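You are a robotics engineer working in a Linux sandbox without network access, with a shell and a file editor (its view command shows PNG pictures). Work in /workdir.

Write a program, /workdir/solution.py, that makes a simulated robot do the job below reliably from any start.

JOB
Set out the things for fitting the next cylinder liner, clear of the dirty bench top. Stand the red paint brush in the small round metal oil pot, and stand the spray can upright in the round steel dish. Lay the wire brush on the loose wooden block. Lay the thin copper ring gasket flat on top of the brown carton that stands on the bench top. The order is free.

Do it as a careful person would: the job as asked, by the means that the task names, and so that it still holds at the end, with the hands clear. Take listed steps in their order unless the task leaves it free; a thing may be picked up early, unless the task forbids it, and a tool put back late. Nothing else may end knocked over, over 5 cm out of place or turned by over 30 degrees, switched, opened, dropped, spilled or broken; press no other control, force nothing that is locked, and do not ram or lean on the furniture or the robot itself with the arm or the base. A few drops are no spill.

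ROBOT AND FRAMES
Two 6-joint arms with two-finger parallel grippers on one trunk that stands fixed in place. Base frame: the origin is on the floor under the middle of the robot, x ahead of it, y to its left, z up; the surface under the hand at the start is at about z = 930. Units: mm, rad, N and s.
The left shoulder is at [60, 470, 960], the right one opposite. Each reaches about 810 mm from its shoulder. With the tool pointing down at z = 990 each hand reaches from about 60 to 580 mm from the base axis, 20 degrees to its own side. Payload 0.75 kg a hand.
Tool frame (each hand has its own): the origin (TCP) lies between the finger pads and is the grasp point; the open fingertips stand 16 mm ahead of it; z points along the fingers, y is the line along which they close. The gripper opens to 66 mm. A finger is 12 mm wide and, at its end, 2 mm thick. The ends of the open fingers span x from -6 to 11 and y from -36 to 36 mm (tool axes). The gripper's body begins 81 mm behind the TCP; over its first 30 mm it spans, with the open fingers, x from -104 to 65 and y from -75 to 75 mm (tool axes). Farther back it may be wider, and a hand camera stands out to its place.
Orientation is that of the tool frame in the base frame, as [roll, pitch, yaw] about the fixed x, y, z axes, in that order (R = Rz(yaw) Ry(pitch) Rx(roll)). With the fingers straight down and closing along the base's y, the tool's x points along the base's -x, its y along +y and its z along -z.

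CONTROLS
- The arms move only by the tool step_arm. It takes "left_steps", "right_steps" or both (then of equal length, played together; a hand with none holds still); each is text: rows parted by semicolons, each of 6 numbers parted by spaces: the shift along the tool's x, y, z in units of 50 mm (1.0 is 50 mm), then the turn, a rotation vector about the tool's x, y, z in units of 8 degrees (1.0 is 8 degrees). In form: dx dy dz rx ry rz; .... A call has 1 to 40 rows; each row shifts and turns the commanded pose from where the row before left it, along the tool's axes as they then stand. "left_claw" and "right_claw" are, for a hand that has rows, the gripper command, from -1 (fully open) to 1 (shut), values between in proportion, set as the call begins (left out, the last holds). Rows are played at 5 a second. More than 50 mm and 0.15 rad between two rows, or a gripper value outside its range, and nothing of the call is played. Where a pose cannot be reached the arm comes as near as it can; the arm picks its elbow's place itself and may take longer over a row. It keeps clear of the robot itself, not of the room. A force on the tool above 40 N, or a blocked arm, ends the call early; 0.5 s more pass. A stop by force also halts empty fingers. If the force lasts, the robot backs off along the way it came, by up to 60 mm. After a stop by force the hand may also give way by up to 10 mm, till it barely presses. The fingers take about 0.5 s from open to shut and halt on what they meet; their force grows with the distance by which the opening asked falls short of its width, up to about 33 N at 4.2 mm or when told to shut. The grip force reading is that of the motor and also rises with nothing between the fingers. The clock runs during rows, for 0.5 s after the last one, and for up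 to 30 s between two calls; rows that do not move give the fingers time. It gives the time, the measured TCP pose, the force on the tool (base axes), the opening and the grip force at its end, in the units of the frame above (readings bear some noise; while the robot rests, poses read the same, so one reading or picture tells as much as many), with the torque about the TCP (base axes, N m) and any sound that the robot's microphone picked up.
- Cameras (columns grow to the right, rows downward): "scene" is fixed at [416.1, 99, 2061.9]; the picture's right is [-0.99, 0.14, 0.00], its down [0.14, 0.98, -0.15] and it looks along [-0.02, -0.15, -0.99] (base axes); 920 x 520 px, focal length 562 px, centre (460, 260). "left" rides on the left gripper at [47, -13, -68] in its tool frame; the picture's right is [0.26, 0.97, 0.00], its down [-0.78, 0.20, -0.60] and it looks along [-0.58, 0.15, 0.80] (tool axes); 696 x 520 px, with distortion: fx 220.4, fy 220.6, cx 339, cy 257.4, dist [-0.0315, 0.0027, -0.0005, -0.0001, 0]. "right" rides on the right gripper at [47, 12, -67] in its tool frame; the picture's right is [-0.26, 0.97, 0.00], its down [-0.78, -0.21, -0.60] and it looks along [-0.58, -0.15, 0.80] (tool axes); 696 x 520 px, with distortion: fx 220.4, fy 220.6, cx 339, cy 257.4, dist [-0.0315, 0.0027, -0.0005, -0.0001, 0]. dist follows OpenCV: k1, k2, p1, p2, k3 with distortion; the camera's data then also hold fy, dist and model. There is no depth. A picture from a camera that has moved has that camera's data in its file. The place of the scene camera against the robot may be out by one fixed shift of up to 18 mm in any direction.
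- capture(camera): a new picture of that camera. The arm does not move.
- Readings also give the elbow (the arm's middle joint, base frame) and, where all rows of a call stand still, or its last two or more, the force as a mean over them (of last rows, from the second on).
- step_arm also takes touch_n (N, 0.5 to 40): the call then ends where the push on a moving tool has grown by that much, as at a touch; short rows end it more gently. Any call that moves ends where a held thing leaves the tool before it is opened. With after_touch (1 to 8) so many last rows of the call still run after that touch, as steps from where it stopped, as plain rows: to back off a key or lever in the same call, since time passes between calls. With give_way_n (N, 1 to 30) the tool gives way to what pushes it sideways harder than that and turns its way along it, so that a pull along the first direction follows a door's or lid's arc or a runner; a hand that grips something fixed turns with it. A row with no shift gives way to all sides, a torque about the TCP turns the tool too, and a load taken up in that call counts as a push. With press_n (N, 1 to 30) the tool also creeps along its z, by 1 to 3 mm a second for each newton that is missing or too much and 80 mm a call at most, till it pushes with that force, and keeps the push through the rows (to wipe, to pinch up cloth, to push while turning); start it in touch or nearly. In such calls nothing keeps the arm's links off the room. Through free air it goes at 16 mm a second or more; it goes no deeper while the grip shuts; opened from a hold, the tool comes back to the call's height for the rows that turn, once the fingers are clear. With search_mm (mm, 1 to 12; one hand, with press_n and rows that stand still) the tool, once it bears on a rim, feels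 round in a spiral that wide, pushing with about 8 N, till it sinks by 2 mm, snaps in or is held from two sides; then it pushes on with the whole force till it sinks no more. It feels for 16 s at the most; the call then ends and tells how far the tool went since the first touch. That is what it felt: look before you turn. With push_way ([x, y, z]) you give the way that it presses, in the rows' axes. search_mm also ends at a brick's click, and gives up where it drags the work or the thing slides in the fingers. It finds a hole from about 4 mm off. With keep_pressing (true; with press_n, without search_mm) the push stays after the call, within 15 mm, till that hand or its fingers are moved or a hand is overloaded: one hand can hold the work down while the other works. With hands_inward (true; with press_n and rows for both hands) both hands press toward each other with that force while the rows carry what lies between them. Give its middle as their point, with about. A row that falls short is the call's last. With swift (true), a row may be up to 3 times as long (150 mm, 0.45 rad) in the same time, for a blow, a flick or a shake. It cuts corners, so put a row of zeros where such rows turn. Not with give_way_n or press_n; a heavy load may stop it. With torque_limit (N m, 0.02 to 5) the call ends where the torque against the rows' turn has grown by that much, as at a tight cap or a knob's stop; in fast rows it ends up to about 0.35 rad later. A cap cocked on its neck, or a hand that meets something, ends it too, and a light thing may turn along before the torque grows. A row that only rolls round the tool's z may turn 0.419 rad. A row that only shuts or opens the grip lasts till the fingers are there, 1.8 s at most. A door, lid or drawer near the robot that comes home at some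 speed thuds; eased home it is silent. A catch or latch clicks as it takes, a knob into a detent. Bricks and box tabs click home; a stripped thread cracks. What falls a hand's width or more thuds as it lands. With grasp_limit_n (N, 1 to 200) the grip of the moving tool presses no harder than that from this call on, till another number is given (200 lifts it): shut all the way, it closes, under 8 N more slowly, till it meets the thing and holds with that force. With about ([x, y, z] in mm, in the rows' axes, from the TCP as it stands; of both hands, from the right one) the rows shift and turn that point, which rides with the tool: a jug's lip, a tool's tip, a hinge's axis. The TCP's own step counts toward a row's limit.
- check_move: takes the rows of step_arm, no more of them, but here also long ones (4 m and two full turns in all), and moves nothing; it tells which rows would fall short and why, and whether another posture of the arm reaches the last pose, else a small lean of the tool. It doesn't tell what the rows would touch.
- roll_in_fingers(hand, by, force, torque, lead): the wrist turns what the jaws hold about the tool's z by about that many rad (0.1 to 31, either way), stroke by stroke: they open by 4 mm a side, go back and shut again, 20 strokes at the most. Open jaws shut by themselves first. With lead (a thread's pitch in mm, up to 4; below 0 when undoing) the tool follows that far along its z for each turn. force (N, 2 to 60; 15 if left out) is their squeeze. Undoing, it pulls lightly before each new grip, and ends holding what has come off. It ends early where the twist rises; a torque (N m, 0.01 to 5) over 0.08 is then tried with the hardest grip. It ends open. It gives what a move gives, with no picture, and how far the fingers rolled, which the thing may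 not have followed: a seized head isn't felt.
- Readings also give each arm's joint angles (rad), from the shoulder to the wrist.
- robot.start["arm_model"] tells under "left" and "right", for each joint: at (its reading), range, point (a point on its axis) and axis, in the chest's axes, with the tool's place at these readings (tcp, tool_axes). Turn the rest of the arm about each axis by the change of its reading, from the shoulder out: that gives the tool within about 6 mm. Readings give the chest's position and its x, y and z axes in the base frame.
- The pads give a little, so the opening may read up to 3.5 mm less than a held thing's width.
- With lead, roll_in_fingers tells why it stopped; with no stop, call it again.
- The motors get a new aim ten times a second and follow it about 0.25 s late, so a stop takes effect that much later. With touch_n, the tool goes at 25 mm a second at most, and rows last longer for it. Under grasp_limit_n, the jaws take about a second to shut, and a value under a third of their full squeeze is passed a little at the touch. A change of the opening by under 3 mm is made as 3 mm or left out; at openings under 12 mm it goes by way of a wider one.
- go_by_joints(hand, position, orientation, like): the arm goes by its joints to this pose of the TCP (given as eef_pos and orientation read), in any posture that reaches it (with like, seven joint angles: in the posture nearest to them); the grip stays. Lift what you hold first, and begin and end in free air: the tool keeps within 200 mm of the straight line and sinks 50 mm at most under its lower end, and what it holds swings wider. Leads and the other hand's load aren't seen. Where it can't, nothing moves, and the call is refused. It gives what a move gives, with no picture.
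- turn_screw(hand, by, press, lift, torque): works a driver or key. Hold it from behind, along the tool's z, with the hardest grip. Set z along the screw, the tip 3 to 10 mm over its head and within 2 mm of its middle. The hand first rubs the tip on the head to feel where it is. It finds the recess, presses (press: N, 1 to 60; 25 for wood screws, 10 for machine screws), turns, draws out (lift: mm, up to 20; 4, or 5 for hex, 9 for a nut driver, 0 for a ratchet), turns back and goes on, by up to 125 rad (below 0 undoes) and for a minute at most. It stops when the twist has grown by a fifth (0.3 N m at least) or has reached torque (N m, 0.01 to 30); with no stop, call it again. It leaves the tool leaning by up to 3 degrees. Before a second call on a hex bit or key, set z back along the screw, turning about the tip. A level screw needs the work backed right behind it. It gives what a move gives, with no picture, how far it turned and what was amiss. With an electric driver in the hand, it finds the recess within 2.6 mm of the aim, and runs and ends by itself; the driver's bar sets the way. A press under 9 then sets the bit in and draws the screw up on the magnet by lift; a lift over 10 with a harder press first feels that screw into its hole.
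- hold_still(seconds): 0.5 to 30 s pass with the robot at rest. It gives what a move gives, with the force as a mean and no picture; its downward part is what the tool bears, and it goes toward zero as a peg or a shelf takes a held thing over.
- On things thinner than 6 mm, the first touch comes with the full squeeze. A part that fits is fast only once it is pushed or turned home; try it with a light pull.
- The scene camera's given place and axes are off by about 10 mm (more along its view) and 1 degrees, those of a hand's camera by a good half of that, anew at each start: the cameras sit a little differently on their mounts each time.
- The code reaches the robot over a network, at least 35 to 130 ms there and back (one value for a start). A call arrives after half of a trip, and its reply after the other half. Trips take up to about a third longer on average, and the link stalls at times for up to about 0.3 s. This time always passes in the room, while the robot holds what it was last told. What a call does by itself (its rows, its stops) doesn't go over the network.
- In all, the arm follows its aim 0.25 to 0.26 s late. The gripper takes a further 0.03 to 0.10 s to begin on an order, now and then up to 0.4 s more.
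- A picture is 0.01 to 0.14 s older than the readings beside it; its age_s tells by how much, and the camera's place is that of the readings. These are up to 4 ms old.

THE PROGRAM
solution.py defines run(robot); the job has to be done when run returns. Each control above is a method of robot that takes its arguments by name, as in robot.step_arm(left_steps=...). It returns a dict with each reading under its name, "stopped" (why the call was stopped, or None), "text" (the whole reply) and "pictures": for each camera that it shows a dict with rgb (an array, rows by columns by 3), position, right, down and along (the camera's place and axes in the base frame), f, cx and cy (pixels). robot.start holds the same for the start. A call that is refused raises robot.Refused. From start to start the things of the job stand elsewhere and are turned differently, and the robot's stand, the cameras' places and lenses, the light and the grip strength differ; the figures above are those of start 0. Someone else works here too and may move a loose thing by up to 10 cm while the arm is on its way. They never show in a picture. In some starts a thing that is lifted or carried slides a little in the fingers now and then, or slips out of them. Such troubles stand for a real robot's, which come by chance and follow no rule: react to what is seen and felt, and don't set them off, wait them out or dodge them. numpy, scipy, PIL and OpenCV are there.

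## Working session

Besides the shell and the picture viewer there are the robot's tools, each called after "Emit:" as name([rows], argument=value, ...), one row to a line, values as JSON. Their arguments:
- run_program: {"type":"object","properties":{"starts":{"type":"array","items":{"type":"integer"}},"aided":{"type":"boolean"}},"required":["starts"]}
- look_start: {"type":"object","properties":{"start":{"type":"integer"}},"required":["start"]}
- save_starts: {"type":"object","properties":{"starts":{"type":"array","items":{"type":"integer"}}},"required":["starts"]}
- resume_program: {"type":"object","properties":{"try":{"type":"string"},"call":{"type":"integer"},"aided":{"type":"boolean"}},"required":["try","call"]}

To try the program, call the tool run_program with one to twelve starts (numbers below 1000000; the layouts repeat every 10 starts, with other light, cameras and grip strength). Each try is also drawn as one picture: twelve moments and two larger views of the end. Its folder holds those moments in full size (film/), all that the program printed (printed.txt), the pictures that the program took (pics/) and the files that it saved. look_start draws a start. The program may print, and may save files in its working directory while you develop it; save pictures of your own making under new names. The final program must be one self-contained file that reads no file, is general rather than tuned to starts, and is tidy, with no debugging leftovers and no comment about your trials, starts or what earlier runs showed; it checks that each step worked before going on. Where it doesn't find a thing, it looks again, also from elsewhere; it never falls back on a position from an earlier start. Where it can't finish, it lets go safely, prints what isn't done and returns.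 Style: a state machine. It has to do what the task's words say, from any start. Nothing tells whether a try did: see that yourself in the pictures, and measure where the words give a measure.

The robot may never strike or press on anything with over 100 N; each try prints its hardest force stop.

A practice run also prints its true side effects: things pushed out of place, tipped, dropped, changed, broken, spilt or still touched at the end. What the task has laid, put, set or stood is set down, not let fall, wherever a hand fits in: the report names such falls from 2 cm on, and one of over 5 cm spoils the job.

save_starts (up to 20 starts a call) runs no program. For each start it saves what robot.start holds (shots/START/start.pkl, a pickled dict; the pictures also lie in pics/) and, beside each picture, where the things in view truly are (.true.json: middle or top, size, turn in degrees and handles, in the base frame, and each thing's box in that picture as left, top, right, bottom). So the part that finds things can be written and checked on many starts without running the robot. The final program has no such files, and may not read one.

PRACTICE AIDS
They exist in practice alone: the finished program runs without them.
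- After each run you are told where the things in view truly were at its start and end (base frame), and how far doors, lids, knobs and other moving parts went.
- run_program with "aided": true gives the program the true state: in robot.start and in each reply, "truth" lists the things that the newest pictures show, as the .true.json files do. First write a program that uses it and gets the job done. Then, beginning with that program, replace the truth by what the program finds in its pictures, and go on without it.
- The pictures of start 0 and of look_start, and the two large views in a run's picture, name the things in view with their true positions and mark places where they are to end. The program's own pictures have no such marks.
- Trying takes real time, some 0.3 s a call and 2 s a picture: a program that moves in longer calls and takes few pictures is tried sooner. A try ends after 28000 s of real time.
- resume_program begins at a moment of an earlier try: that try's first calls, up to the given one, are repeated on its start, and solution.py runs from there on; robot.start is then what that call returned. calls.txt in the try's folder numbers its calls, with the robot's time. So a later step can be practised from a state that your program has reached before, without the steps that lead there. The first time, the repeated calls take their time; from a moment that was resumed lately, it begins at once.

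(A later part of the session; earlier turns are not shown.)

```bash
cd /workdir && for f in dev/mk.sh dev/harness.py dev/trace.py dev/truthsight.py dev/off.py dev/s6.py dev/resume.json; do echo "#### $f"; cat $f; done
```

```text
#### dev/mk.sh
#!/bin/bash
# usage: mk.sh [extra dev files]  -> builds solution.py from src + harness + extras + trace
cd /workdir; cat src/*.py dev/harness.py $(for f in "$@"; do echo dev/$f; done) dev/trace.py > solution.py; python3 -c "import solution"
#### dev/harness.py


# ---- development harness (not part of the final program)
import pickle as _pickle, sys as _sys, traceback as _tb, time as _time
np.set_printoptions(precision=2, suppress=True, linewidth=220)
class _Recorder:
    def __init__(s, robot):
        s._r = robot; s.Refused = robot.Refused; s.start = robot.start; s.log = [('start', {}, s._slim(robot.start))]; s.known = {}
        s._note(robot.start)
    def _slim(s, r):
        e = {k: v for k, v in r.items() if k not in ('pictures', 'text')}
        e['pictures'] = {c: dict(p) for c, p in r.get('pictures', {}).items()}
        return e
    def _note(s, r):
        for t in r.get('truth', []) or []: s.known[t['name']] = t
    def __getattr__(s, name):
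        def call(**k):
            try: r = getattr(s._r, name)(**k)
            except s.Refused as e:
                s.log.append((name, k, {'refused': str(e)})); raise
            e = s._slim(r); e['mark'] = s.__dict__.get('mark'); s.log.append((name, k, e)); s._note(r); return r
        return call
_OUT = []
def say(*a):
    _OUT.append(' '.join(str(x) for x in a))
def _wrap(main):
    def run(robot):
        rec = _Recorder(robot); t0 = _time.process_time()
        try: main(rec)
        except Exception:
            say(_tb.format_exc()); print(_tb.format_exc()[-1200:])
        finally:
            say('cpu', _time.process_time() - t0)
            _pickle.dump(rec.log, open('log.pkl', 'wb')); open('notes.txt', 'w').write('\n'.join(_OUT) + '\n')
    return run
#### dev/trace.py

import io as _io, os as _os, json as _json, glob as _glob, types as _types
_SNAPS={}
class _P(_pickle.Pickler):
    def persistent_id(s,o):
        if isinstance(o,_Recorder): return ('robot',)
        if isinstance(o,Thing): return ('thing',o.name)
        if isinstance(o,type) and globals().get(o.__name__) is o and o.__module__==__name__: return ('class',o.__name__)
        if isinstance(o,np.ndarray) and o.size>100000:
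            _BIG[id(o)]=o; return ('big',id(o))
_BIG={}
class _U(_pickle.Unpickler):
    def persistent_load(s,k):
        if k[0]=='robot': return s.robot
        if k[0]=='big': return s.big[k[1]]
        if k[0]=='class': return globals()[k[1]]
        return [t for t in list(globals().values()) if isinstance(t,Thing) and t.name==k[1]][0]
def _snap(m,name):
    if not _os.path.exists('/workdir/dev/SNAP'): return
    b=_io.BytesIO(); _P(b).dump(m); _SNAPS[len(m.robot.log)-1+m.robot.base]=(name,b.getvalue(),dict(m.robot.known))
def _trace():
    def wrap_state(name):
        f=getattr(Machine,name)
        def g(self):
            say('==',name,len(self.robot.log)-1+self.robot.base,type(self.errand).__name__,self.arm.side if self.arm else '')
            self.robot.mark=(name,type(self.errand).__name__); _snap(self,name)
            try: return f(self)
            except Setback as e:
                say('!! SETBACK',name,e); raise
        setattr(Machine,name,g)
    for s in State:
        if hasattr(Machine,s.name.lower()): wrap_state(s.name.lower())
    play=Arm.play
    def p(a,stops,**k):
        try: return play(a,stops,**k)
        finally:
            P=a.pose; T=a.forward(stops[-1]); a.robot.log[-1][2]['model']=dict(side=a.side,pose=P,goal=np.array(stops[-1]),aim=a.solve(a.aim),read=a.read_joints(),trend=a.trend.copy(),trim=a.trims.copy(),burden=a.burden,offsets=a.offsets.copy(),rows=len(stops))
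            say('  ',len(a.robot.log)-1+a.robot.base,a.side[0],len(stops),'t',a.reading['time_s'],P[:3,3].round(1),'err',(P[:3,3]-T[:3,3]).round(1),np.degrees(to_vector(P@inverse(T))[3:]).round(1),'F',a.read('wrist_force'),'w',a.opening,a.read('grasp_force'),a.reading.get('stopped') or '',a.reading.get('sound',''))
    Arm.play=p
_trace()
def main(robot):
    robot.base=0
    if 'arm_model' not in robot.start or robot.start['time_s']>0:
        cfg=_json.load(open('/workdir/dev/resume.json')); snaps,big=_pickle.load(open(_glob.glob('/workdir/runs/'+cfg['run']+'*')[0]+'/snaps.pkl','rb'))
        name,data,known=snaps[cfg['call']]; u=_U(_io.BytesIO(data)); u.robot=robot; u.big=big; m=u.load(); robot.known.update(known); robot.base=cfg['call']
        go=(lambda: experiment(m)) if 'experiment' in globals() else (lambda: m.run(State[name.upper()]))
    else:
        m=Machine(robot); go=m.run
    try: go()
    finally:
        _pickle.dump(dict(scene=m.calibration.scene_pose(),arms={a.side:(a.offsets,a.mount,a.lens) for a in m.arms}),open('cal.pkl','wb'))
        if _SNAPS: _pickle.dump((_SNAPS,_BIG),open('snaps.pkl','wb'))
run=_wrap(main)
#### dev/truthsight.py

NAMES={'paint brush':PAINT_BRUSH,'oil pot':POT,'spray can':CAN,'steel parts dish':DISH,'wire brush':WIRE_BRUSH,'wooden block':BLOCK,'copper gasket':RING,'liner seals box':CARTON}
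TNAME={v:k for k,v in NAMES.items()}
VALVES=Thing('valves',Solid(0,25,70,0,0,190))
def truth_pose(t):
    th=NAMES[t['name']]; c=np.array(t['centre'],float)
    if th in(PAINT_BRUSH,WIRE_BRUSH) and t['tilt']>3 and t.get('handles'):
        d=c-np.array(t['handles'][0]); R=turn_z(bearing(d))@turn_y(np.arctan2(-d[2],np.hypot(d[0],d[1])))
    else: R=turn_z(0 if th in(POT,CAN,DISH,RING) else np.radians(t['yaw']))
    h=199 if th is CAN else th.height
    P=shift(*c)@R@shift(z=-h/2)
    if t['tilt']<1 and abs(P[2,3]-BENCH)<1.6: P[2,3]=BENCH
    return P
class Sight:
    def __init__(s,robot,arms,cal,world): s.robot,s.arms,s.cal,s.world=robot,arms,cal,world
    def capture(s,arm=None):
        if arm is None:
            v=View(s.robot.capture(camera='scene')['pictures']['scene']); return v if s.cal.given is None else v.at(s.cal.scene_pose())
        v=View(s.robot.capture(camera=arm.side)['pictures'][arm.side]); return v.at(arm.camera_pose(arm.read_joints(),arm.offsets,arm.mount))
    def survey(s):
        s.cal.draw_chart(s.capture())
        for n,th in NAMES.items(): s.world.poses[th]=truth_pose(s.robot.known[n])
        if not np.isfinite(s.world.edge):
            s.world.edge=s.world.poses[CARTON][0,3]-320; s.world.poses[VALVES]=shift(s.world.edge+312,s.world.poses[CARTON][1,3]-515,BENCH)
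    def follow(s,thing,arm):
        s.capture(); s.capture(arm); t=s.robot.known[TNAME[thing]]; say('    truth',t['name'],t['centre'],t['yaw'],t['tilt'],t['foot_top_z'],t.get('handles',''))
        s.world.poses[thing]=truth_pose(t)
#### dev/off.py
import sys,pickle,glob,json,time
src=''.join(open(f).read() for f in sorted(glob.glob('/workdir/src/*.py'))); exec(src)
np.set_printoptions(precision=2,suppress=True,linewidth=200)
class Rb: pass
def load(d):
    """pictures of a run with calibrated poses: list of (call index, camera, view, tool poses, openings, truth)"""
    d=glob.glob('/workdir/runs/'+d+'*')[0]
    L=pickle.load(open(d+'/log.pkl','rb')); C=pickle.load(open(d+'/cal.pkl','rb'))
    r=Rb(); r.start=L[0][2]; arms={s:Arm(r,s) for s in('left','right')}; out=[]; known={}
    for s,a in arms.items(): a.offsets,a.mount,a.lens=C['arms'][s]
    for i,(n,k,rep) in enumerate(L):
        if 'left_eef_pos' in rep:
            for a in arms.values(): a.reading=rep
        for t in rep.get('truth',[]) or []: known[t['name']]=t
        for c,p in rep.get('pictures',{}).items():
            v=View(p); v=v.at(C['scene']) if c=='scene' else v.at(arms[c].camera_pose(arms[c].read_joints(),arms[c].offsets,arms[c].mount))
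            out.append(dict(i=i,cam=c,view=v,tool={s:a.pose for s,a in arms.items()},q={s:a.joints for s,a in arms.items()},w={s:a.opening for s,a in arms.items()},truth=dict(known)))
    return out,arms
def plane(view,o,u,v,ur,vr,k=4,grid=10):
    U,V=np.meshgrid(np.arange(ur[0],ur[1],1/k),np.arange(vr[1],vr[0],-1/k))
    im=sample(view.rgb,view.project(np.array(o)+U[...,None]*np.array(u)+V[...,None]*np.array(v)),cv2.INTER_CUBIC)
    im=(255*(im/255)**0.7).astype(np.uint8)
    for a in range(int(np.ceil(ur[0]/grid))*grid,ur[1],grid):
        for b in range(int(np.ceil(vr[0]/grid))*grid,vr[1],grid):
            cv2.circle(im,(int((a-ur[0])*k),int((vr[1]-b)*k)),1,(0,255,0) if a and b%50 else (0,255,255),-1)
        if a%(2*grid)==0: cv2.putText(im,str(a),(int((a-ur[0])*k)-8,10),0,0.35,(255,255,0),1)
    for b in range(int(np.ceil(vr[0]/grid))*grid,vr[1],grid):
        if b%(2*grid)==0: cv2.putText(im,str(b),(0,int((vr[1]-b)*k)+3),0,0.35,(255,255,0),1)
    return im
def show(rows,f='/workdir/dev/h.png'):
    def pad(i,h,w): return cv2.copyMakeBorder(i,0,h-i.shape[0],0,w-i.shape[1],0)
    R=[np.hstack([pad(i,max(j.shape[0] for j in r),i.shape[1]) for i in r]) for r in rows]
    cv2.imwrite(f,np.vstack([pad(r,r.shape[0],max(x.shape[1] for x in R)) for r in R])[:,:,::-1])
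exec(open('/workdir/dev/truthsight.py').read().split('class Sight')[0])
def load_true(run):
    """as load, with the transform from the true frame into the calibrated one"""
    O,arms=load(run); R=pickle.load(open('/workdir/dev/rows_%s.pkl'%run,'rb'))
    P=np.array([r['tool'][:3,3] for r in R]); Q=np.array([r['true_tool'][:3,3] for r in R])
    s=least_squares(lambda x:(apply(shift(x[0],x[1],0)@turn_z(x[2]),Q)-P).ravel(),np.zeros(3),loss='soft_l1'); G=shift(s.x[0],s.x[1],0)@turn_z(s.x[2])
    return O,arms,G
def shot(n):
    s=pickle.load(open('/workdir/shots/%d/start.pkl'%n,'rb')); T={t['name']:t for t in json.load(open('/workdir/shots/%d/pics/000_scene.true.json'%n))['things']}
    return s,T
def draw(im,v,th,P,col=(0,255,0)):
    pr=LOOKS[th].edges; eye=(inverse(P)@np.r_[v.position,1])[:3]; rays=unit(eye-pr[:,:3]); a=unit(np.cross(pr[:,3:6],rays))
    pts=pr[:,:3]+pr[:,9:10]*a*np.sign((a*pr[:,6:9]).sum(-1,keepdims=True)+1e-9); sd=(rays*pr[:,6:9]).sum(-1); ok=(sd>pr[:,10])&(sd<pr[:,11])
    k=im.shape[0]/v.rgb.shape[0]
    for x,y in (v.project(apply(P,pts[ok]))+0.5)*k-0.5: cv2.circle(im,(int(round(x)),int(round(y))),1 if k>1.5 else 0,col,-1)
#### dev/s6.py
# replay a logged run's pictures through the sight
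exec(open('/workdir/dev/off.py').read())
TH={'StandCan':(CAN,DISH),'StandPaintBrush':(PAINT_BRUSH,POT),'LayWireBrush':(WIRE_BRUSH,BLOCK),'DrawRingOut':(RING,None),'LayRing':(RING,CARTON),'CentreRing':(RING,CARTON)}
run=sys.argv[1]; O,arms,G=load_true(run); d=glob.glob('/workdir/runs/'+run+'*')[0]; L=pickle.load(open(d+'/log.pkl','rb'))
r=Rb(); r.start=L[0][2]; w=World(); cal=Calibration(r,list(arms.values())); S=Sight(r,list(arms.values()),cal,w); cal.given=[o for o in O if o['cam']=='scene'][0]['view'].pose
def err(th,o,P):
    t=o['truth'][TNAME[th]]; c=apply(P,[0,0,(199 if th is CAN else th.height)/2])[0]; return '%s %s t%d/%d'%(th.name[:2],(c-apply(G,t['centre'])[0]).round().astype(int).tolist(),np.degrees(np.arccos(min(P[2,2],1))),t['tilt'])
scene=None; last=None
for o in O:
    if o['i']==0: continue
    rep=L[o['i']][2]; state,er=rep['mark']
    for a in arms.values(): a.reading=[e[2] for e in L[:o['i']+1] if 'left_joint angles' in e[2]][-1]
    t=time.time()
    if o['cam']=='scene':
        r.capture=lambda camera:rep
        if state in('survey','prepare'):
            before=dict(w.poses); miss=S.survey(); pic=S.picture(); out=[]
            for th in THINGS:
                S.single_out(th,[pic]); m=S.merit(th,[pic],w.poses[th][None],1)[0]; e=err(th,o,w.poses[th])
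                if last is None or last.get(th)!=o['truth'][TNAME[th]]['centre'] or apart(before[th],w.poses[th],0)>3: out.append('%s m%.2f'%(e,m))
            last={th:o['truth'][TNAME[th]]['centre'] for th in THINGS}
            print(o['i'],'survey',[m.name for m in miss],' | '.join(out),'%.1fs'%(time.time()-t))
        else: scene=S.picture()
    else:
        pic=S.picture(arms[o['cam']],o['view'])
        if state in('approach','grasp','carry','recover'):
            th=TH[er][state=='carry']
            if state=='carry': keep=w.poses.pop(TH[er][0])
            m,P=S.find(th,[scene,pic],150); S.single_out(th,[scene,pic]); print('  ',o['i'],state,err(th,o,P),'m %.2f'%m,'hand f/v/col',np.round([*np.ravel(pic.edge_score(LOOKS[th],P[None],1)),pic.colour_score(LOOKS[th],P[None])[0]],2),'%.1fs'%(time.time()-t))
            if m>S.SEEN: w.poses[th]=P
            if state=='carry': w.poses[TH[er][0]]=keep
#### dev/resume.json
{"run":"010_start7","call":91}
```

```bash
cd /workdir && cut -c1-190 runs/010_start2*/notes.txt | sed -n 1,170p; cat dev/x2.py
```

```text
== prepare 0 NoneType 
   1 l 28 t 6.4 [ 155.9  687.5 1231.7] err [-2.1 -1.6 -3.3] [-0.6 -1.  -0.5] F [0.1, -3.4, 0.4] w 66.0 0.1  
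   4 r 28 t 18.5 [ 154.  -689.4 1234.4] err [-4.  -0.3 -0.6] [ 0.4 -1.2  0.5] F [1.9, -0.9, 10.0] w 66.0 0.1  
   7 l 18 t 23.9 [ 356.5  305.4 1179. ] err [-1.9 -1.6 -1. ] [0.5 0.4 0.1] F [-13.2, 6.5, -14.4] w 66.0 0.1  
   8 l 1 t 24.7 [ 356.6  305.4 1179.1] err [-1.8 -1.6 -0.9] [0.5 0.4 0.1] F [-12.6, 6.3, -13.5] w 66.0 0.0  
   10 l 13 t 31.3 [ 385.   293.7 1089.8] err [ 0.3  1.1 -5.2] [ 0.3  0.3 -0.1] F [2.8, -1.4, 7.1] w 66.0 0.0  
   11 l 1 t 32.2 [ 385.   293.7 1089.6] err [ 0.3  1.1 -5.4] [ 0.3  0.3 -0.1] F [2.9, -1.4, 7.0] w 66.0 0.1  
   13 l 23 t 38.9 [ 403.1  280.7 1082.8] err [ 0.9 -2.4 -2.2] [-0.3 -0.  -0.1] F [-10.2, 5.5, -4.6] w 66.0 0.0  
   14 l 1 t 39.7 [ 403.3  280.6 1082.9] err [ 1.1 -2.5 -2.1] [-0.3 -0.  -0.1] F [-10.0, 3.9, -4.1] w 66.0 0.1  
   16 l 11 t 44.2 [ 446.9  258.4 1085.5] err [ 0.7 -0.6 -4.5] [ 0.7  0.6 -0.1] F [12.5, -10.0, 4.7] w 66.0 0.0  
   17 l 1 t 45.0 [ 446.7  258.4 1085.3] err [ 0.5 -0.6 -4.7] [ 0.6  0.6 -0.2] F [11.6, -10.8, 3.6] w 66.0 0.1  
   19 l 17 t 50.4 [ 453.9  254.3 1092.9] err [-1.   0.1 -2.1] [ 0.2  0.3 -0.6] F [-6.5, 1.6, -0.2] w 66.0 0.0  
   20 l 1 t 51.3 [ 454.   254.3 1093. ] err [-0.9  0.1 -2. ] [ 0.2  0.3 -0.6] F [-5.3, 0.8, 0.4] w 66.0 0.1  
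   22 l 11 t 55.2 [ 428.1  269.9 1083.8] err [-0.5  1.3 -1.2] [0.3 0.4 0.1] F [-15.3, 9.3, -10.2] w 66.0 0.0  
   23 l 1 t 56.0 [ 428.1  269.9 1083.9] err [-0.5  1.3 -1.1] [0.3 0.4 0.1] F [-12.6, 9.3, -8.5] w 66.0 0.0  
   25 l 22 t 62.4 [ 156.9  684.8 1237. ] err [-1.1 -4.2  2. ] [ 0.4 -0.5 -0.1] F [-1.9, -7.6, -13.4] w 66.0 0.1  
   27 r 17 t 66.8 [ 383.9 -369.7 1177.8] err [-0.9 -0.2 -2.2] [-0.5  0.4 -0.5] F [-15.4, -4.9, -15.0] w 66.0 0.0  
   28 r 1 t 67.6 [ 384.  -369.7 1177.9] err [-0.8 -0.2 -2.1] [-0.5  0.4 -0.5] F [-13.1, -4.5, -13.3] w 66.0 0.0  
   30 r 18 t 74.3 [ 227.7 -138.7 1088.6] err [-0.1  1.5 -6.4] [-0.9  0.2  0.3] F [-6.6, -10.8, -6.9] w 66.0 0.2  
   31 r 1 t 75.2 [ 227.7 -138.6 1088.7] err [-0.1  1.6 -6.3] [-0.9  0.2  0.3] F [-6.2, -10.0, -6.2] w 66.0 0.1  
   33 r 23 t 82.4 [ 235.7 -119.6 1081.5] err [-1.3  2.8 -3.5] [-0.1  0.3  0.1] F [-6.0, -15.0, -8.9] w 66.0 0.0  
   34 r 1 t 83.3 [ 235.6 -119.5 1081.7] err [-1.3  2.9 -3.3] [0.  0.3 0.2] F [-6.5, -13.2, -7.2] w 66.0 0.0  
   36 r 11 t 88.0 [ 261.2  -77.7 1084.2] err [ 1.7  0.2 -5.8] [-0.6  0.9 -0.3] F [8.3, 11.0, 2.3] w 66.0 0.1  
   37 r 1 t 88.8 [ 261.2  -77.8 1084.2] err [ 1.7  0.1 -5.8] [-0.6  0.9 -0.3] F [7.2, 9.5, 2.9] w 66.0 0.1  
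   39 r 16 t 94.6 [ 340.  -116.8 1089.5] err [ 0.3  0.7 -5.5] [-0.5  0.4 -0.5] F [-2.3, -8.9, -2.8] w 66.0 0.1  
   40 r 1 t 95.4 [ 340.1 -116.7 1089.6] err [ 0.3  0.8 -5.4] [-0.5  0.3 -0.5] F [-2.6, -9.2, -3.7] w 66.0 0.1  
   42 r 11 t 100.0 [ 321.4 -140.3 1080.4] err [ 0.3  0.7 -4.6] [-0.4  0.3 -0.1] F [-12.4, -14.7, -10.8] w 66.0 0.1  
   43 r 1 t 100.8 [ 321.5 -140.2 1080.6] err [ 0.4  0.8 -4.4] [-0.4  0.3 -0.1] F [-11.5, -12.9, -10.0] w 66.0 0.0  
   45 r 25 t 108.0 [ 156.2 -686.3 1236.6] err [-1.9  2.8  1.6] [-0.  -0.2  0.5] F [4.3, -5.2, 6.9] w 66.0 0.1  
== survey 45 NoneType right
== choose 46 NoneType right
== approach 46 StandCan right
   47 r 33 t 117.6 [ 189.3 -286.  1151.5] err [-0.4 -1.6 -2.3] [ 0.   0.2 -0.4] F [-0.2, 10.6, 5.1] w 66.0 0.0  
    truth spray can [259.0, -303.0, 1029.0] -1.0 0 [930.0, 1129.0] 
== grasp 49 StandCan right
   50 r 10 t 120.5 [ 239.4 -297.1 1123.9] err [-0.2  0.7 -3.6] [-0.2  0.4  0. ] F [-1.3, 11.7, 5.7] w 66.0 0.1  
   51 r 2 t 121.5 [ 240.  -299.4 1126.3] err [ 0.3 -1.6 -1.3] [-0.4  0.2  0.1] F [1.5, 2.1, -8.0] w 66.0 0.2  
   52 r 2 t 122.5 [ 238.7 -297.  1127.7] err [-0.9  0.8  0.2] [ 0.  -0.3 -0.4] F [0.9, -10.1, -6.8] w 66.0 0.0  
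    truth spray can [259.0, -303.0, 1029.0] -1.0 0 [930.0, 1129.0] 
   55 r 7 t 124.8 [ 257.4 -302.6 1115.8] err [-1.2  0.3 -1.7] [-0.2 -0.2  0. ] F [-1.8, 12.2, 5.5] w 66.0 0.1  
   56 r 3 t 126.2 [ 257.8 -303.1 1115.6] err [-0.8 -0.3 -2. ] [-0.1 -0.2 -0. ] F [0.8, 10.0, 1.9] w 36.5 32.6  
== carry 56 StandCan right
   58 r 41 t 135.8 [ 503.5 -190.8 1186.1] err [-0.3  0.7 -0.5] [-0.2 -0.   0.1] F [-13.2, -11.7, -12.6] w 36.5 32.8  
    truth steel parts dish [505.0, -191.0, 951.0] -81.0 0 [930.0, 972.0] 
== set_down 60 StandCan right
   61 r 6 t 137.9 [ 504.8 -190.3 1168.9] err [0.9 1.1 2.2] [-0.4 -0.5  0. ] F [8.6, 10.4, 3.6] w 36.5 32.6  
   62 r 2 t 138.9 [ 504.2 -190.6 1163.4] err [ 0.4  0.9 -3.2] [-0.2  0.  -0.1] F [9.2, 13.4, 3.0] w 36.5 33.3  
   63 r 2 t 139.9 [ 504.2 -189.9 1164.9] err [ 0.4  1.5 -1.8] [0.1 0.1 0.1] F [-1.2, -2.2, -13.9] w 36.5 32.5  
   64 r 7 t 141.9 [ 504.8 -192.6 1138.5] err [ 1.  -1.2  0.9] [-0.3 -0.3 -0.1] F [5.6, 7.4, 3.7] w 36.5 33.0  
   65 r 2 t 142.9 [ 504.1 -192.1 1136.9] err [ 0.3 -0.7 -0.7] [-0.2  0.1 -0. ] F [3.8, 3.8, 0.5] w 36.5 32.9  
    truth spray can [504.0, -186.0, 1051.0] 14.0 1 [951.0, 1152.0] 
   68 r 7 t 145.2 [ 505.1 -191.3 1129.7] err [1.2 0.2 2.1] [-0.3 -0.4 -0. ] F [2.2, 3.3, 5.6] w 36.5 32.7  
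    truth spray can [505.0, -186.0, 1044.0] 14.0 2 [944.0, 1145.0] 
== release 70 StandCan right
   71 r 3 t 146.7 [ 503.2 -190.8 1121.5] err [-0.7  0.7 -6.1] [-0.5  0.6  0.4] F [2.0, 0.7, 3.4] w 65.5 0.0  
    truth spray can [505.0, -189.0, 1044.0] 14.0 0 [944.0, 1143.0] 
   74 r 12 t 150.0 [ 431.4 -192.7 1160.2] err [-1.  -1.3 -3.4] [0.2 0.7 0.2] F [11.2, 13.0, 4.9] w 65.5 0.1  
== survey 74 StandCan right
   76 r 28 t 159.7 [ 158.5 -691.3 1230. ] err [ 0.4 -2.2 -5. ] [ 0.7  0.4 -0.3] F [4.7, -7.4, 12.9] w 65.5 0.0  
== choose 77 StandCan right
== approach 77 StandPaintBrush right
   78 r 24 t 169.2 [ 335.7 -216.  1010.7] err [-0.7  1.4 -5.7] [-0.4  0.3  0.3] F [1.9, 2.1, 6.9] w 43.5 0.1  
    truth paint brush [325.0, -168.0, 937.0] 103.0 0 [930.0, 943.0] [[337.0, -218.0, 936.0]]
== grasp 80 StandPaintBrush right
   81 r 9 t 171.9 [ 333.7 -204.8  964.4] err [ 0.1  0.5 -5.6] [-0.1  0.4  0.1] F [2.5, 0.6, 7.3] w 43.5 0.1  
   82 r 2 t 172.9 [ 333.5 -204.9  966. ] err [-0.1  0.4 -4. ] [-0.5  0.4  0.3] F [-2.4, 0.0, -9.1] w 43.5 0.1  
   83 r 2 t 174.0 [ 333.5 -206.2  967.7] err [-0.1 -0.9 -2.4] [-0.4  0.3 -0.3] F [12.4, 9.8, 3.0] w 43.5 0.1  
   84 r 2 t 175.0 [ 333.4 -206.2  969.8] err [-0.2 -0.8 -0.3] [-0.1  0.1 -0.3] F [3.1, 2.9, -6.2] w 43.5 0.1  
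    truth paint brush [325.0, -168.0, 937.0] 103.0 0 [930.0, 943.0] [[337.0, -218.0, 936.0]]
   87 r 7 t 177.3 [ 331.5 -199.7  949.6] err [-0.8  0.1  0.8] [-0.   0.1  0.2] F [2.9, 0.1, 6.7] w 43.5 0.1  
   88 r 3 t 178.8 [ 331.8 -199.5  948.8] err [-0.5  0.3  0. ] [ 0.  -0.   0.2] F [4.1, 0.5, 9.4] w 17.0 33.2  
== carry 88 StandPaintBrush right
   90 r 59 t 191.9 [ 594.5  -21.1 1134.8] err [-1.2  0.9  4. ] [ 0.1 -0.3 -0. ] F [2.5, 5.5, 6.4] w 17.0 33.2  
    truth oil pot [572.0, -28.0, 960.0] 106.0 0 [930.0, 990.0] 
== set_down 92 StandPaintBrush right
   93 r 5 t 193.8 [ 595.9  -21.5 1118. ] err [ 0.2  0.6 -7.8] [-0.4  0.6 -0.5] F [22.4, 27.3, 5.9] w 17.0 32.8  
   94 r 2 t 194.8 [ 595.7  -21.5 1120.1] err [ 0.   0.6 -5.8] [-0.5  0.5  0.1] F [6.8, 9.1, -5.1] w 17.0 32.6  
   95 r 2 t 195.8 [ 595.4  -21.7 1130.6] err [-0.3  0.4  4.8] [ 0.5 -0.1  0.2] F [-5.1, -5.5, -9.5] w 17.0 32.9  
   96 r 2 t 196.8 [ 596.5  -21.8 1127.3] err [0.8 0.3 1.4] [-0.1 -0.6  0.3] F [3.3, 4.3, -5.1] w 17.0 32.7  
   97 r 11 t 199.7 [ 596.4  -22.9 1063.1] err [ 0.7 -0.8  2.2] [-0.  -0.3 -0.1] F [-1.1, -2.8, 2.5] w 17.0 33.4  
   98 r 2 t 200.7 [ 596.8  -22.7 1059.7] err [ 1.1 -0.7 -1.2] [ 0.   0.1 -0.3] F [0.7, 0.1, 3.7] w 17.0 33.3  
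   99 r 2 t 201.7 [ 596.1  -22.5 1059.1] err [ 0.4 -0.5 -1.8] [-0.5  0.1  0. ] F [9.0, 9.8, -3.7] w 17.0 32.7  
   100 r 2 t 202.7 [ 596.   -22.5 1060.5] err [ 0.3 -0.4 -0.4] [ 0.3  0.3 -0.2] F [15.9, 18.8, -1.0] w 17.0 32.9  
    truth paint brush [603.0, -11.0, 1031.0] -166.0 83 [943.0, 1120.0] [[610.0, -9.0, 1082.0]]
   103 r 7 t 205.0 [ 595.3  -20.6 1051.8] err [-0.4  1.5  0.9] [0.3 0.  0.2] F [4.1, 4.3, 6.5] w 17.0 33.3  
    truth paint brush [602.0, -9.0, 1022.0] -165.0 83 [934.0, 1110.0] [[608.0, -7.0, 1073.0]]
== release 105 StandPaintBrush right
   106 r 3 t 207.1 [ 595.3  -20.7 1051. ] err [-0.4  1.4  0.1] [ 0.2 -0.1  0.1] F [1.5, 2.3, 1.2] w 40.0 0.1  
    truth paint brush [606.0, -9.0, 993.0] -154.0 40 [930.0, 1055.0] [[642.0, 9.0, 1025.0]]
   109 r 11 t 210.2 [ 532.7  -39.7 1078.9] err [-0.3 -0.9  1.8] [ 0.5 -0.  -0.1] F [14.7, 18.4, 1.1] w 40.0 0.1  
== survey 109 StandPaintBrush right
   111 r 40 t 219.8 [ 157.5 -688.9 1234.1] err [-0.5  0.2 -0.9] [0.8 0.4 0.6] F [0.9, -0.9, 5.9] w 40.0 0.0  
== choose 112 StandPaintBrush right
== approach 112 LayWireBrush left
   113 l 18 t 224.5 [ 466.1  526.7 1034.1] err [-1.   0.2 -2.2] [-0.   0.3  0.1] F [1.1, 0.3, 7.3] w 48.0 0.1  
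    truth wire brush [453.0, 528.0, 950.0] -6.0 0 [930.0, 970.0] [[377.0, 535.0, 963.0]]
== grasp 115 LayWireBrush left
   116 l 9 t 227.2 [478.4 525.2 986.6] err [-1.2 -0.  -3.4] [-0.1  0.5 -0.3] F [1.8, 1.2, 6.4] w 48.0 0.0  
   117 l 2 t 228.2 [479.  524.6 987.4] err [-0.6 -0.6 -2.6] [-0.3  0.2  0.2] F [3.2, 1.3, -5.9] w 48.0 0.1  
   118 l 2 t 229.3 [479.2 524.8 989.3] err [-0.4 -0.4 -0.7] [-0.3  0.2  0.2] F [0.3, -0.2, -9.5] w 48.0 0.1  
    truth wire brush [453.0, 528.0, 950.0] -6.0 0 [930.0, 970.0] [[377.0, 535.0, 963.0]]
   121 l 7 t 231.5 [484.7 524.  967.3] err [-0.5 -0.6 -1.4] [ 0.1  0.1 -0. ] F [1.9, 1.6, 6.9] w 48.0 0.1  
   122 l 3 t 233.0 [484.8 523.6 966.9] err [-0.4 -1.  -1.8] [ 0.2  0.2 -0.4] F [-7.0, 0.0, 2.0] w 29.2 33.2  
== carry 122 LayWireBrush left
   123 l 38 t 241.2 [ 556.8  294.7 1036.5] err [ 0.9 -0.4 -0.4] [ 0.1 -0.2 -0.1] F [-20.2, 9.0, -9.8] w 29.2 33.2  
    truth wooden block [539.0, 297.0, 950.0] 177.0 0 [930.0, 970.0] 
== set_down 125 LayWireBrush left
   126 l 6 t 243.3 [ 556.1  294.  1018.5] err [ 0.1 -1.   1.6] [ 0.  -0.1  0. ] F [16.7, -7.9, 4.7] w 29.2 33.3  
   127 l 5 t 244.9 [ 555.4  295.5 1013.2] err [-0.6  0.4 -1.7] [0.2 0.1 0.1] F [17.9, -8.6, 3.8] w 29.2 33.0  
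   128 l 2 t 245.9 [ 555.6  295.2 1015.7] err [-0.3  0.1  0.8] [-0.2  0.2  0.1] F [4.5, -2.1, -4.6] w 29.2 33.1  
    truth wire brush [527.0, 306.0, 999.0] -4.0 0 [979.0, 1019.0] [[451.0, 310.0, 1012.0]]
   131 l 7 t 248.2 [ 556.4  295.3 1006.9] err [0.4 0.3 2. ] [ 0.1 -0.4 -0.1] F [16.7, -5.8, 8.1] w 29.2 32.8  
    truth wire brush [528.0, 306.0, 990.0] -4.0 0 [969.0, 1011.0] [[452.0, 311.0, 1002.0]]
== release 133 LayWireBrush left
   134 l 3 t 249.7 [ 555.   295.6 1006.3] err [-1.   0.6  1.4] [ 0.2 -0.   0. ] F [-2.1, 0.3, -1.6] w 39.2 0.0  
    truth wire brush [528.0, 306.0, 990.0] -4.0 0 [970.0, 1010.0] [[452.0, 311.0, 1003.0]]
   137 l 11 t 252.8 [ 538.9  294.3 1068.7] err [ 0.8 -1.6 -3.9] [-0.1  0.5 -0.4] F [0.5, 1.7, -9.2] w 39.2 0.1  
== survey 137 LayWireBrush left
   138 l 23 t 259.6 [ 152.7  684.8 1233.4] err [-5.3 -4.2 -1.6] [-0.2  0.3  0.5] F [-1.4, -8.4, -13.4] w 39.2 0.1  
== choose 139 LayWireBrush left
== approach 139 DrawRingOut left
   140 l 26 t 268.6 [ 237.8  147.9 1010.4] err [-1.2  0.9 -3.6] [ 0.2  0.3 -0.1] F [1.2, -0.2, 7.1] w 30.2 0.1  
    truth copper gasket [330.0, 150.0, 931.0] -90.0 0 [930.0, 932.0] 
== grasp 142 DrawRingOut left
   143 l 9 t 271.3 [237.8 149.5 961.4] err [-1.2  2.5 -4.6] [ 0.2  0.1 -0. ] F [0.7, -1.7, 6.8] w 30.2 0.1  
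   144 l 2 t 272.3 [238.  149.4 962.6] err [-1.   2.4 -3.4] [0.6 0.1 0.1] F [-4.5, 12.8, -3.2] w 30.2 0.1  
   145 l 2 t 273.3 [238.9 146.9 965.3] err [-0.1 -0.1 -0.7] [ 0.1 -0.2  0. ] F [0.2, 2.3, -8.9] w 30.2 0.1  
    truth copper gasket [330.0, 150.0, 931.0] -90.0 0 [930.0, 932.0] 
   148 l 7 t 275.6 [239.3 146.7 945.5] err [ 0.3 -0.3  1.5] [-0.2 -0.1 -0.4] F [1.1, -3.3, 11.3] w 30.2 0.0  
   149 l 3 t 277.0 [238.9 146.9 945.5] err [-0.1 -0.1  1.5] [-0.1  0.  -0.4] F [-2.8, 3.2, 6.8] w 8.5 33.0  
== carry 149 DrawRingOut left
   150 l 10 t 279.6 [182.5 147.3 949.9] err [-0.4 -0.4  0.4] [0.4 0.4 0.4] F [6.3, -14.0, 0.2] w 8.5 32.9  
== set_down 150 DrawRingOut left
   151 l 5 t 281.2 [182.8 146.7 948.5] err [-0. -1.  3.] [-0.   0.  -0.3] F [4.3, -10.3, 1.7] w 8.5 33.4  
    truth copper gasket [268.0, 158.0, 933.0] -84.0 1 [930.0, 936.0] 
== release 153 DrawRingOut left
   154 l 3 t 282.9 [182.6 147.  947.4] err [-0.3 -0.7  1.9] [ 0.  -0.1 -0.5] F [5.3, -11.9, 1.0] w 30.5 0.0  
    truth copper gasket [268.0, 158.0, 931.0] -84.0 0 [930.0, 932.0] 
   157 l 11 t 286.0 [ 181.8  147.8 1017.7] err [-1.1 -0.   2.1] [-0.   0.4  0.2] F [-0.7, -1.0, -8.7] w 30.5 0.1  
== survey 157 DrawRingOut left
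   158 l 27 t 292.0 [ 154.1  687.9 1233.2] err [-4.  -1.2 -1.8] [0.5 0.2 0.3] F [1.7, -3.6, 1.8] w 30.5 0.1  
== choose 159 DrawRingOut left
== approach 159 LayRing left
   161 l 34 t 305.9 [123.3 157.6 927.6] err [-0.2  2.6 -3.4] [ 0.1  0.1 -0.1] F [1.3, 3.4, 5.3] w 36.5 0.3  
    truth copper gasket [268.0, 158.0, 931.0] -84.0 0 [930.0, 932.0] 
== grasp 163 LayRing left
   164 l 6 t 307.9 [146.6 156.9 928.1] err [ 0.1  1.9 -2.9] [ 1.   0.3 -0.3] F [-5.3, -9.9, -10.3] w 36.5 0.0  
   165 l 2 t 308.9 [146.2 154.5 930.3] err [-0.3 -0.5 -0.7] [-0.1  0.1 -0. ] F [0.3, 1.7, -7.4] w 36.5 0.0  
    truth copper gasket [268.0, 158.0, 931.0] -84.0 0 [930.0, 932.0] 
   168 l 7 t 311.2 [168.2 154.5 929.2] err [-0.3 -0.5 -1.8] [-0.1 -0.   0.2] F [-4.9, -10.7, -11.1] w 36.5 0.1  
   169 l 3 t 312.6 [168.4 154.4 930.3] err [-0.1 -0.6 -0.7] [ 0.1 -0.  -0.1] F [-3.9, -8.8, -3.4] w 1.2 33.2  
== carry 169 LayRing left
   171 l 44 t 322.7 [ 424.4  149.3 1046.3] err [ 0.4  2.3 -5.8] [0.5 0.4 0.4] F [-7.9, 11.6, 0.5] w 1.2 33.0  
    truth liner seals box [540.0, 150.0, 965.0] -90.0 0 [930.0, 1000.0] 
== set_down 173 LayRing left
   174 l 5 t 324.7 [ 423.1  145.6 1042.9] err [-0.9 -1.4 -4.2] [ 0.3  0.2 -0.2] F [-2.7, 7.1, 2.9] w 1.2 33.3  
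   175 l 2 t 325.7 [ 424.8  147.4 1044.7] err [ 0.8  0.4 -2.4] [0.1 0.1 0.1] F [2.0, -7.5, -7.3] w 1.2 33.0  
   176 l 2 t 326.7 [ 424.7  147.6 1045.5] err [ 0.7  0.6 -1.6] [0.2 0.2 0. ] F [5.7, -9.4, -8.3] w 1.2 33.0  
   177 l 7 t 328.7 [ 424.   147.  1020.7] err [ 0.  -0.   0.5] [ 0.1 -0.   0. ] F [1.6, -1.5, 5.7] w 1.2 33.2  
    truth copper gasket [525.0, 155.0, 1011.0] -84.0 6 [999.0, 1023.0] 
   180 l 6 t 330.8 [ 423.1  147.2 1012.9] err [-0.9  0.2  0.7] [-0.1 -0.  -0. ] F [1.3, -2.2, 5.6] w 1.2 32.6  
    truth copper gasket [524.0, 155.0, 1007.0] -84.0 4 [1000.0, 1014.0] 
== release 182 LayRing left
   183 l 3 t 332.5 [ 422.6  147.6 1012. ] err [-1.4  0.6 -0.2] [-0.  -0.1 -0.1] F [0.6, 0.4, 4.0] w 24.2 0.8  
    truth copper gasket [523.0, 155.0, 1001.0] -84.0 0 [1000.0, 1002.0] 
   186 l 9 t 335.1 [ 379.   147.5 1014.5] err [-0.1  0.5 -0.7] [-0.1  0.3 -0. ] F [7.3, -12.4, -5.6] w 24.2 0.0  
== survey 186 LayRing left
   187 l 34 t 343.5 [ 156.3  684.8 1236.2] err [-1.8 -4.3  1.2] [-0.1  0.2 -0.4] F [-2.1, -7.6, -10.6] w 24.2 0.0  
== choose 188 LayRing left
== approach 188 CentreRing left

def brush_pose(m):
    m.sight.capture(); t=m.robot.known['paint brush']; c=np.array(t['centre'],float); d=c-np.array(t['handles'][0]); d/=np.linalg.norm(d)
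    ref=m.arm.pose@m.grip; y=ref[:3,1]-d*(ref[:3,1]@d); y/=np.linalg.norm(y); P=shift(*c); P[:3,:3]=np.c_[d,y,np.cross(d,y)]
    return P@shift(z=-6.5)
def tr(m,tag):
    m.sight.capture(); t=m.robot.known['paint brush']; p=np.array(m.robot.known['oil pot']['centre']); c=np.array(t['centre']); h=np.array(t['handles'][0])
    say('   T',tag,'centre',c-p*[1,1,0],'r %.1f'%np.hypot(*(c-p)[:2]),'rh %.1f'%np.hypot(*(h-p)[:2]),'yaw',t['yaw'],'tilt',t['tilt'],t['foot_top_z'],'pot',p,m.robot.known['oil pot']['tilt'],'w',m.arm.opening); return t
def experiment(m):
    a=m.arm; e=m.errand
    for lean,push,press in TRIALS:
        foot=29.5-56*np.tan(np.radians(lean)); e.LEAN=np.radians(lean); say('#### lean',lean,'push',push,'press',press)
        m.grip=inverse(a.pose)@brush_pose(m); m.world.poses[POT]=truth_pose(m.robot.known['oil pot'])
        e.FOOT=foot-5; G0=e.goals(m.world,a.pose,m.grip)[m.plan.choice][1]; e.FOOT=foot+push; G=e.goals(m.world,a.pose,m.grip)[m.plan.choice][1]
        if a.pose[2,3]>G[2,3]+40: m.move(shift(z=73)@G0,9); a.settle(2.5)
        m.move(shift(z=12)@G0,9); a.settle()
        m.move(shift(z=-press)@G,2); tr(m,'down')
        a.rest(3,opening=40); a.rest(6); t=tr(m,'open')
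        if abs(t['tilt']-90)>20: return
        a.rest(3,opening=0); m.move(shift(z=12)@a.pose,6)
TRIALS=[(4,5,2),(4,5,-3),(4,5,5),(2,5,2),(6,5,2),(3,5,0),(7,5,2),(1,5,2),(9,5,2)]
```

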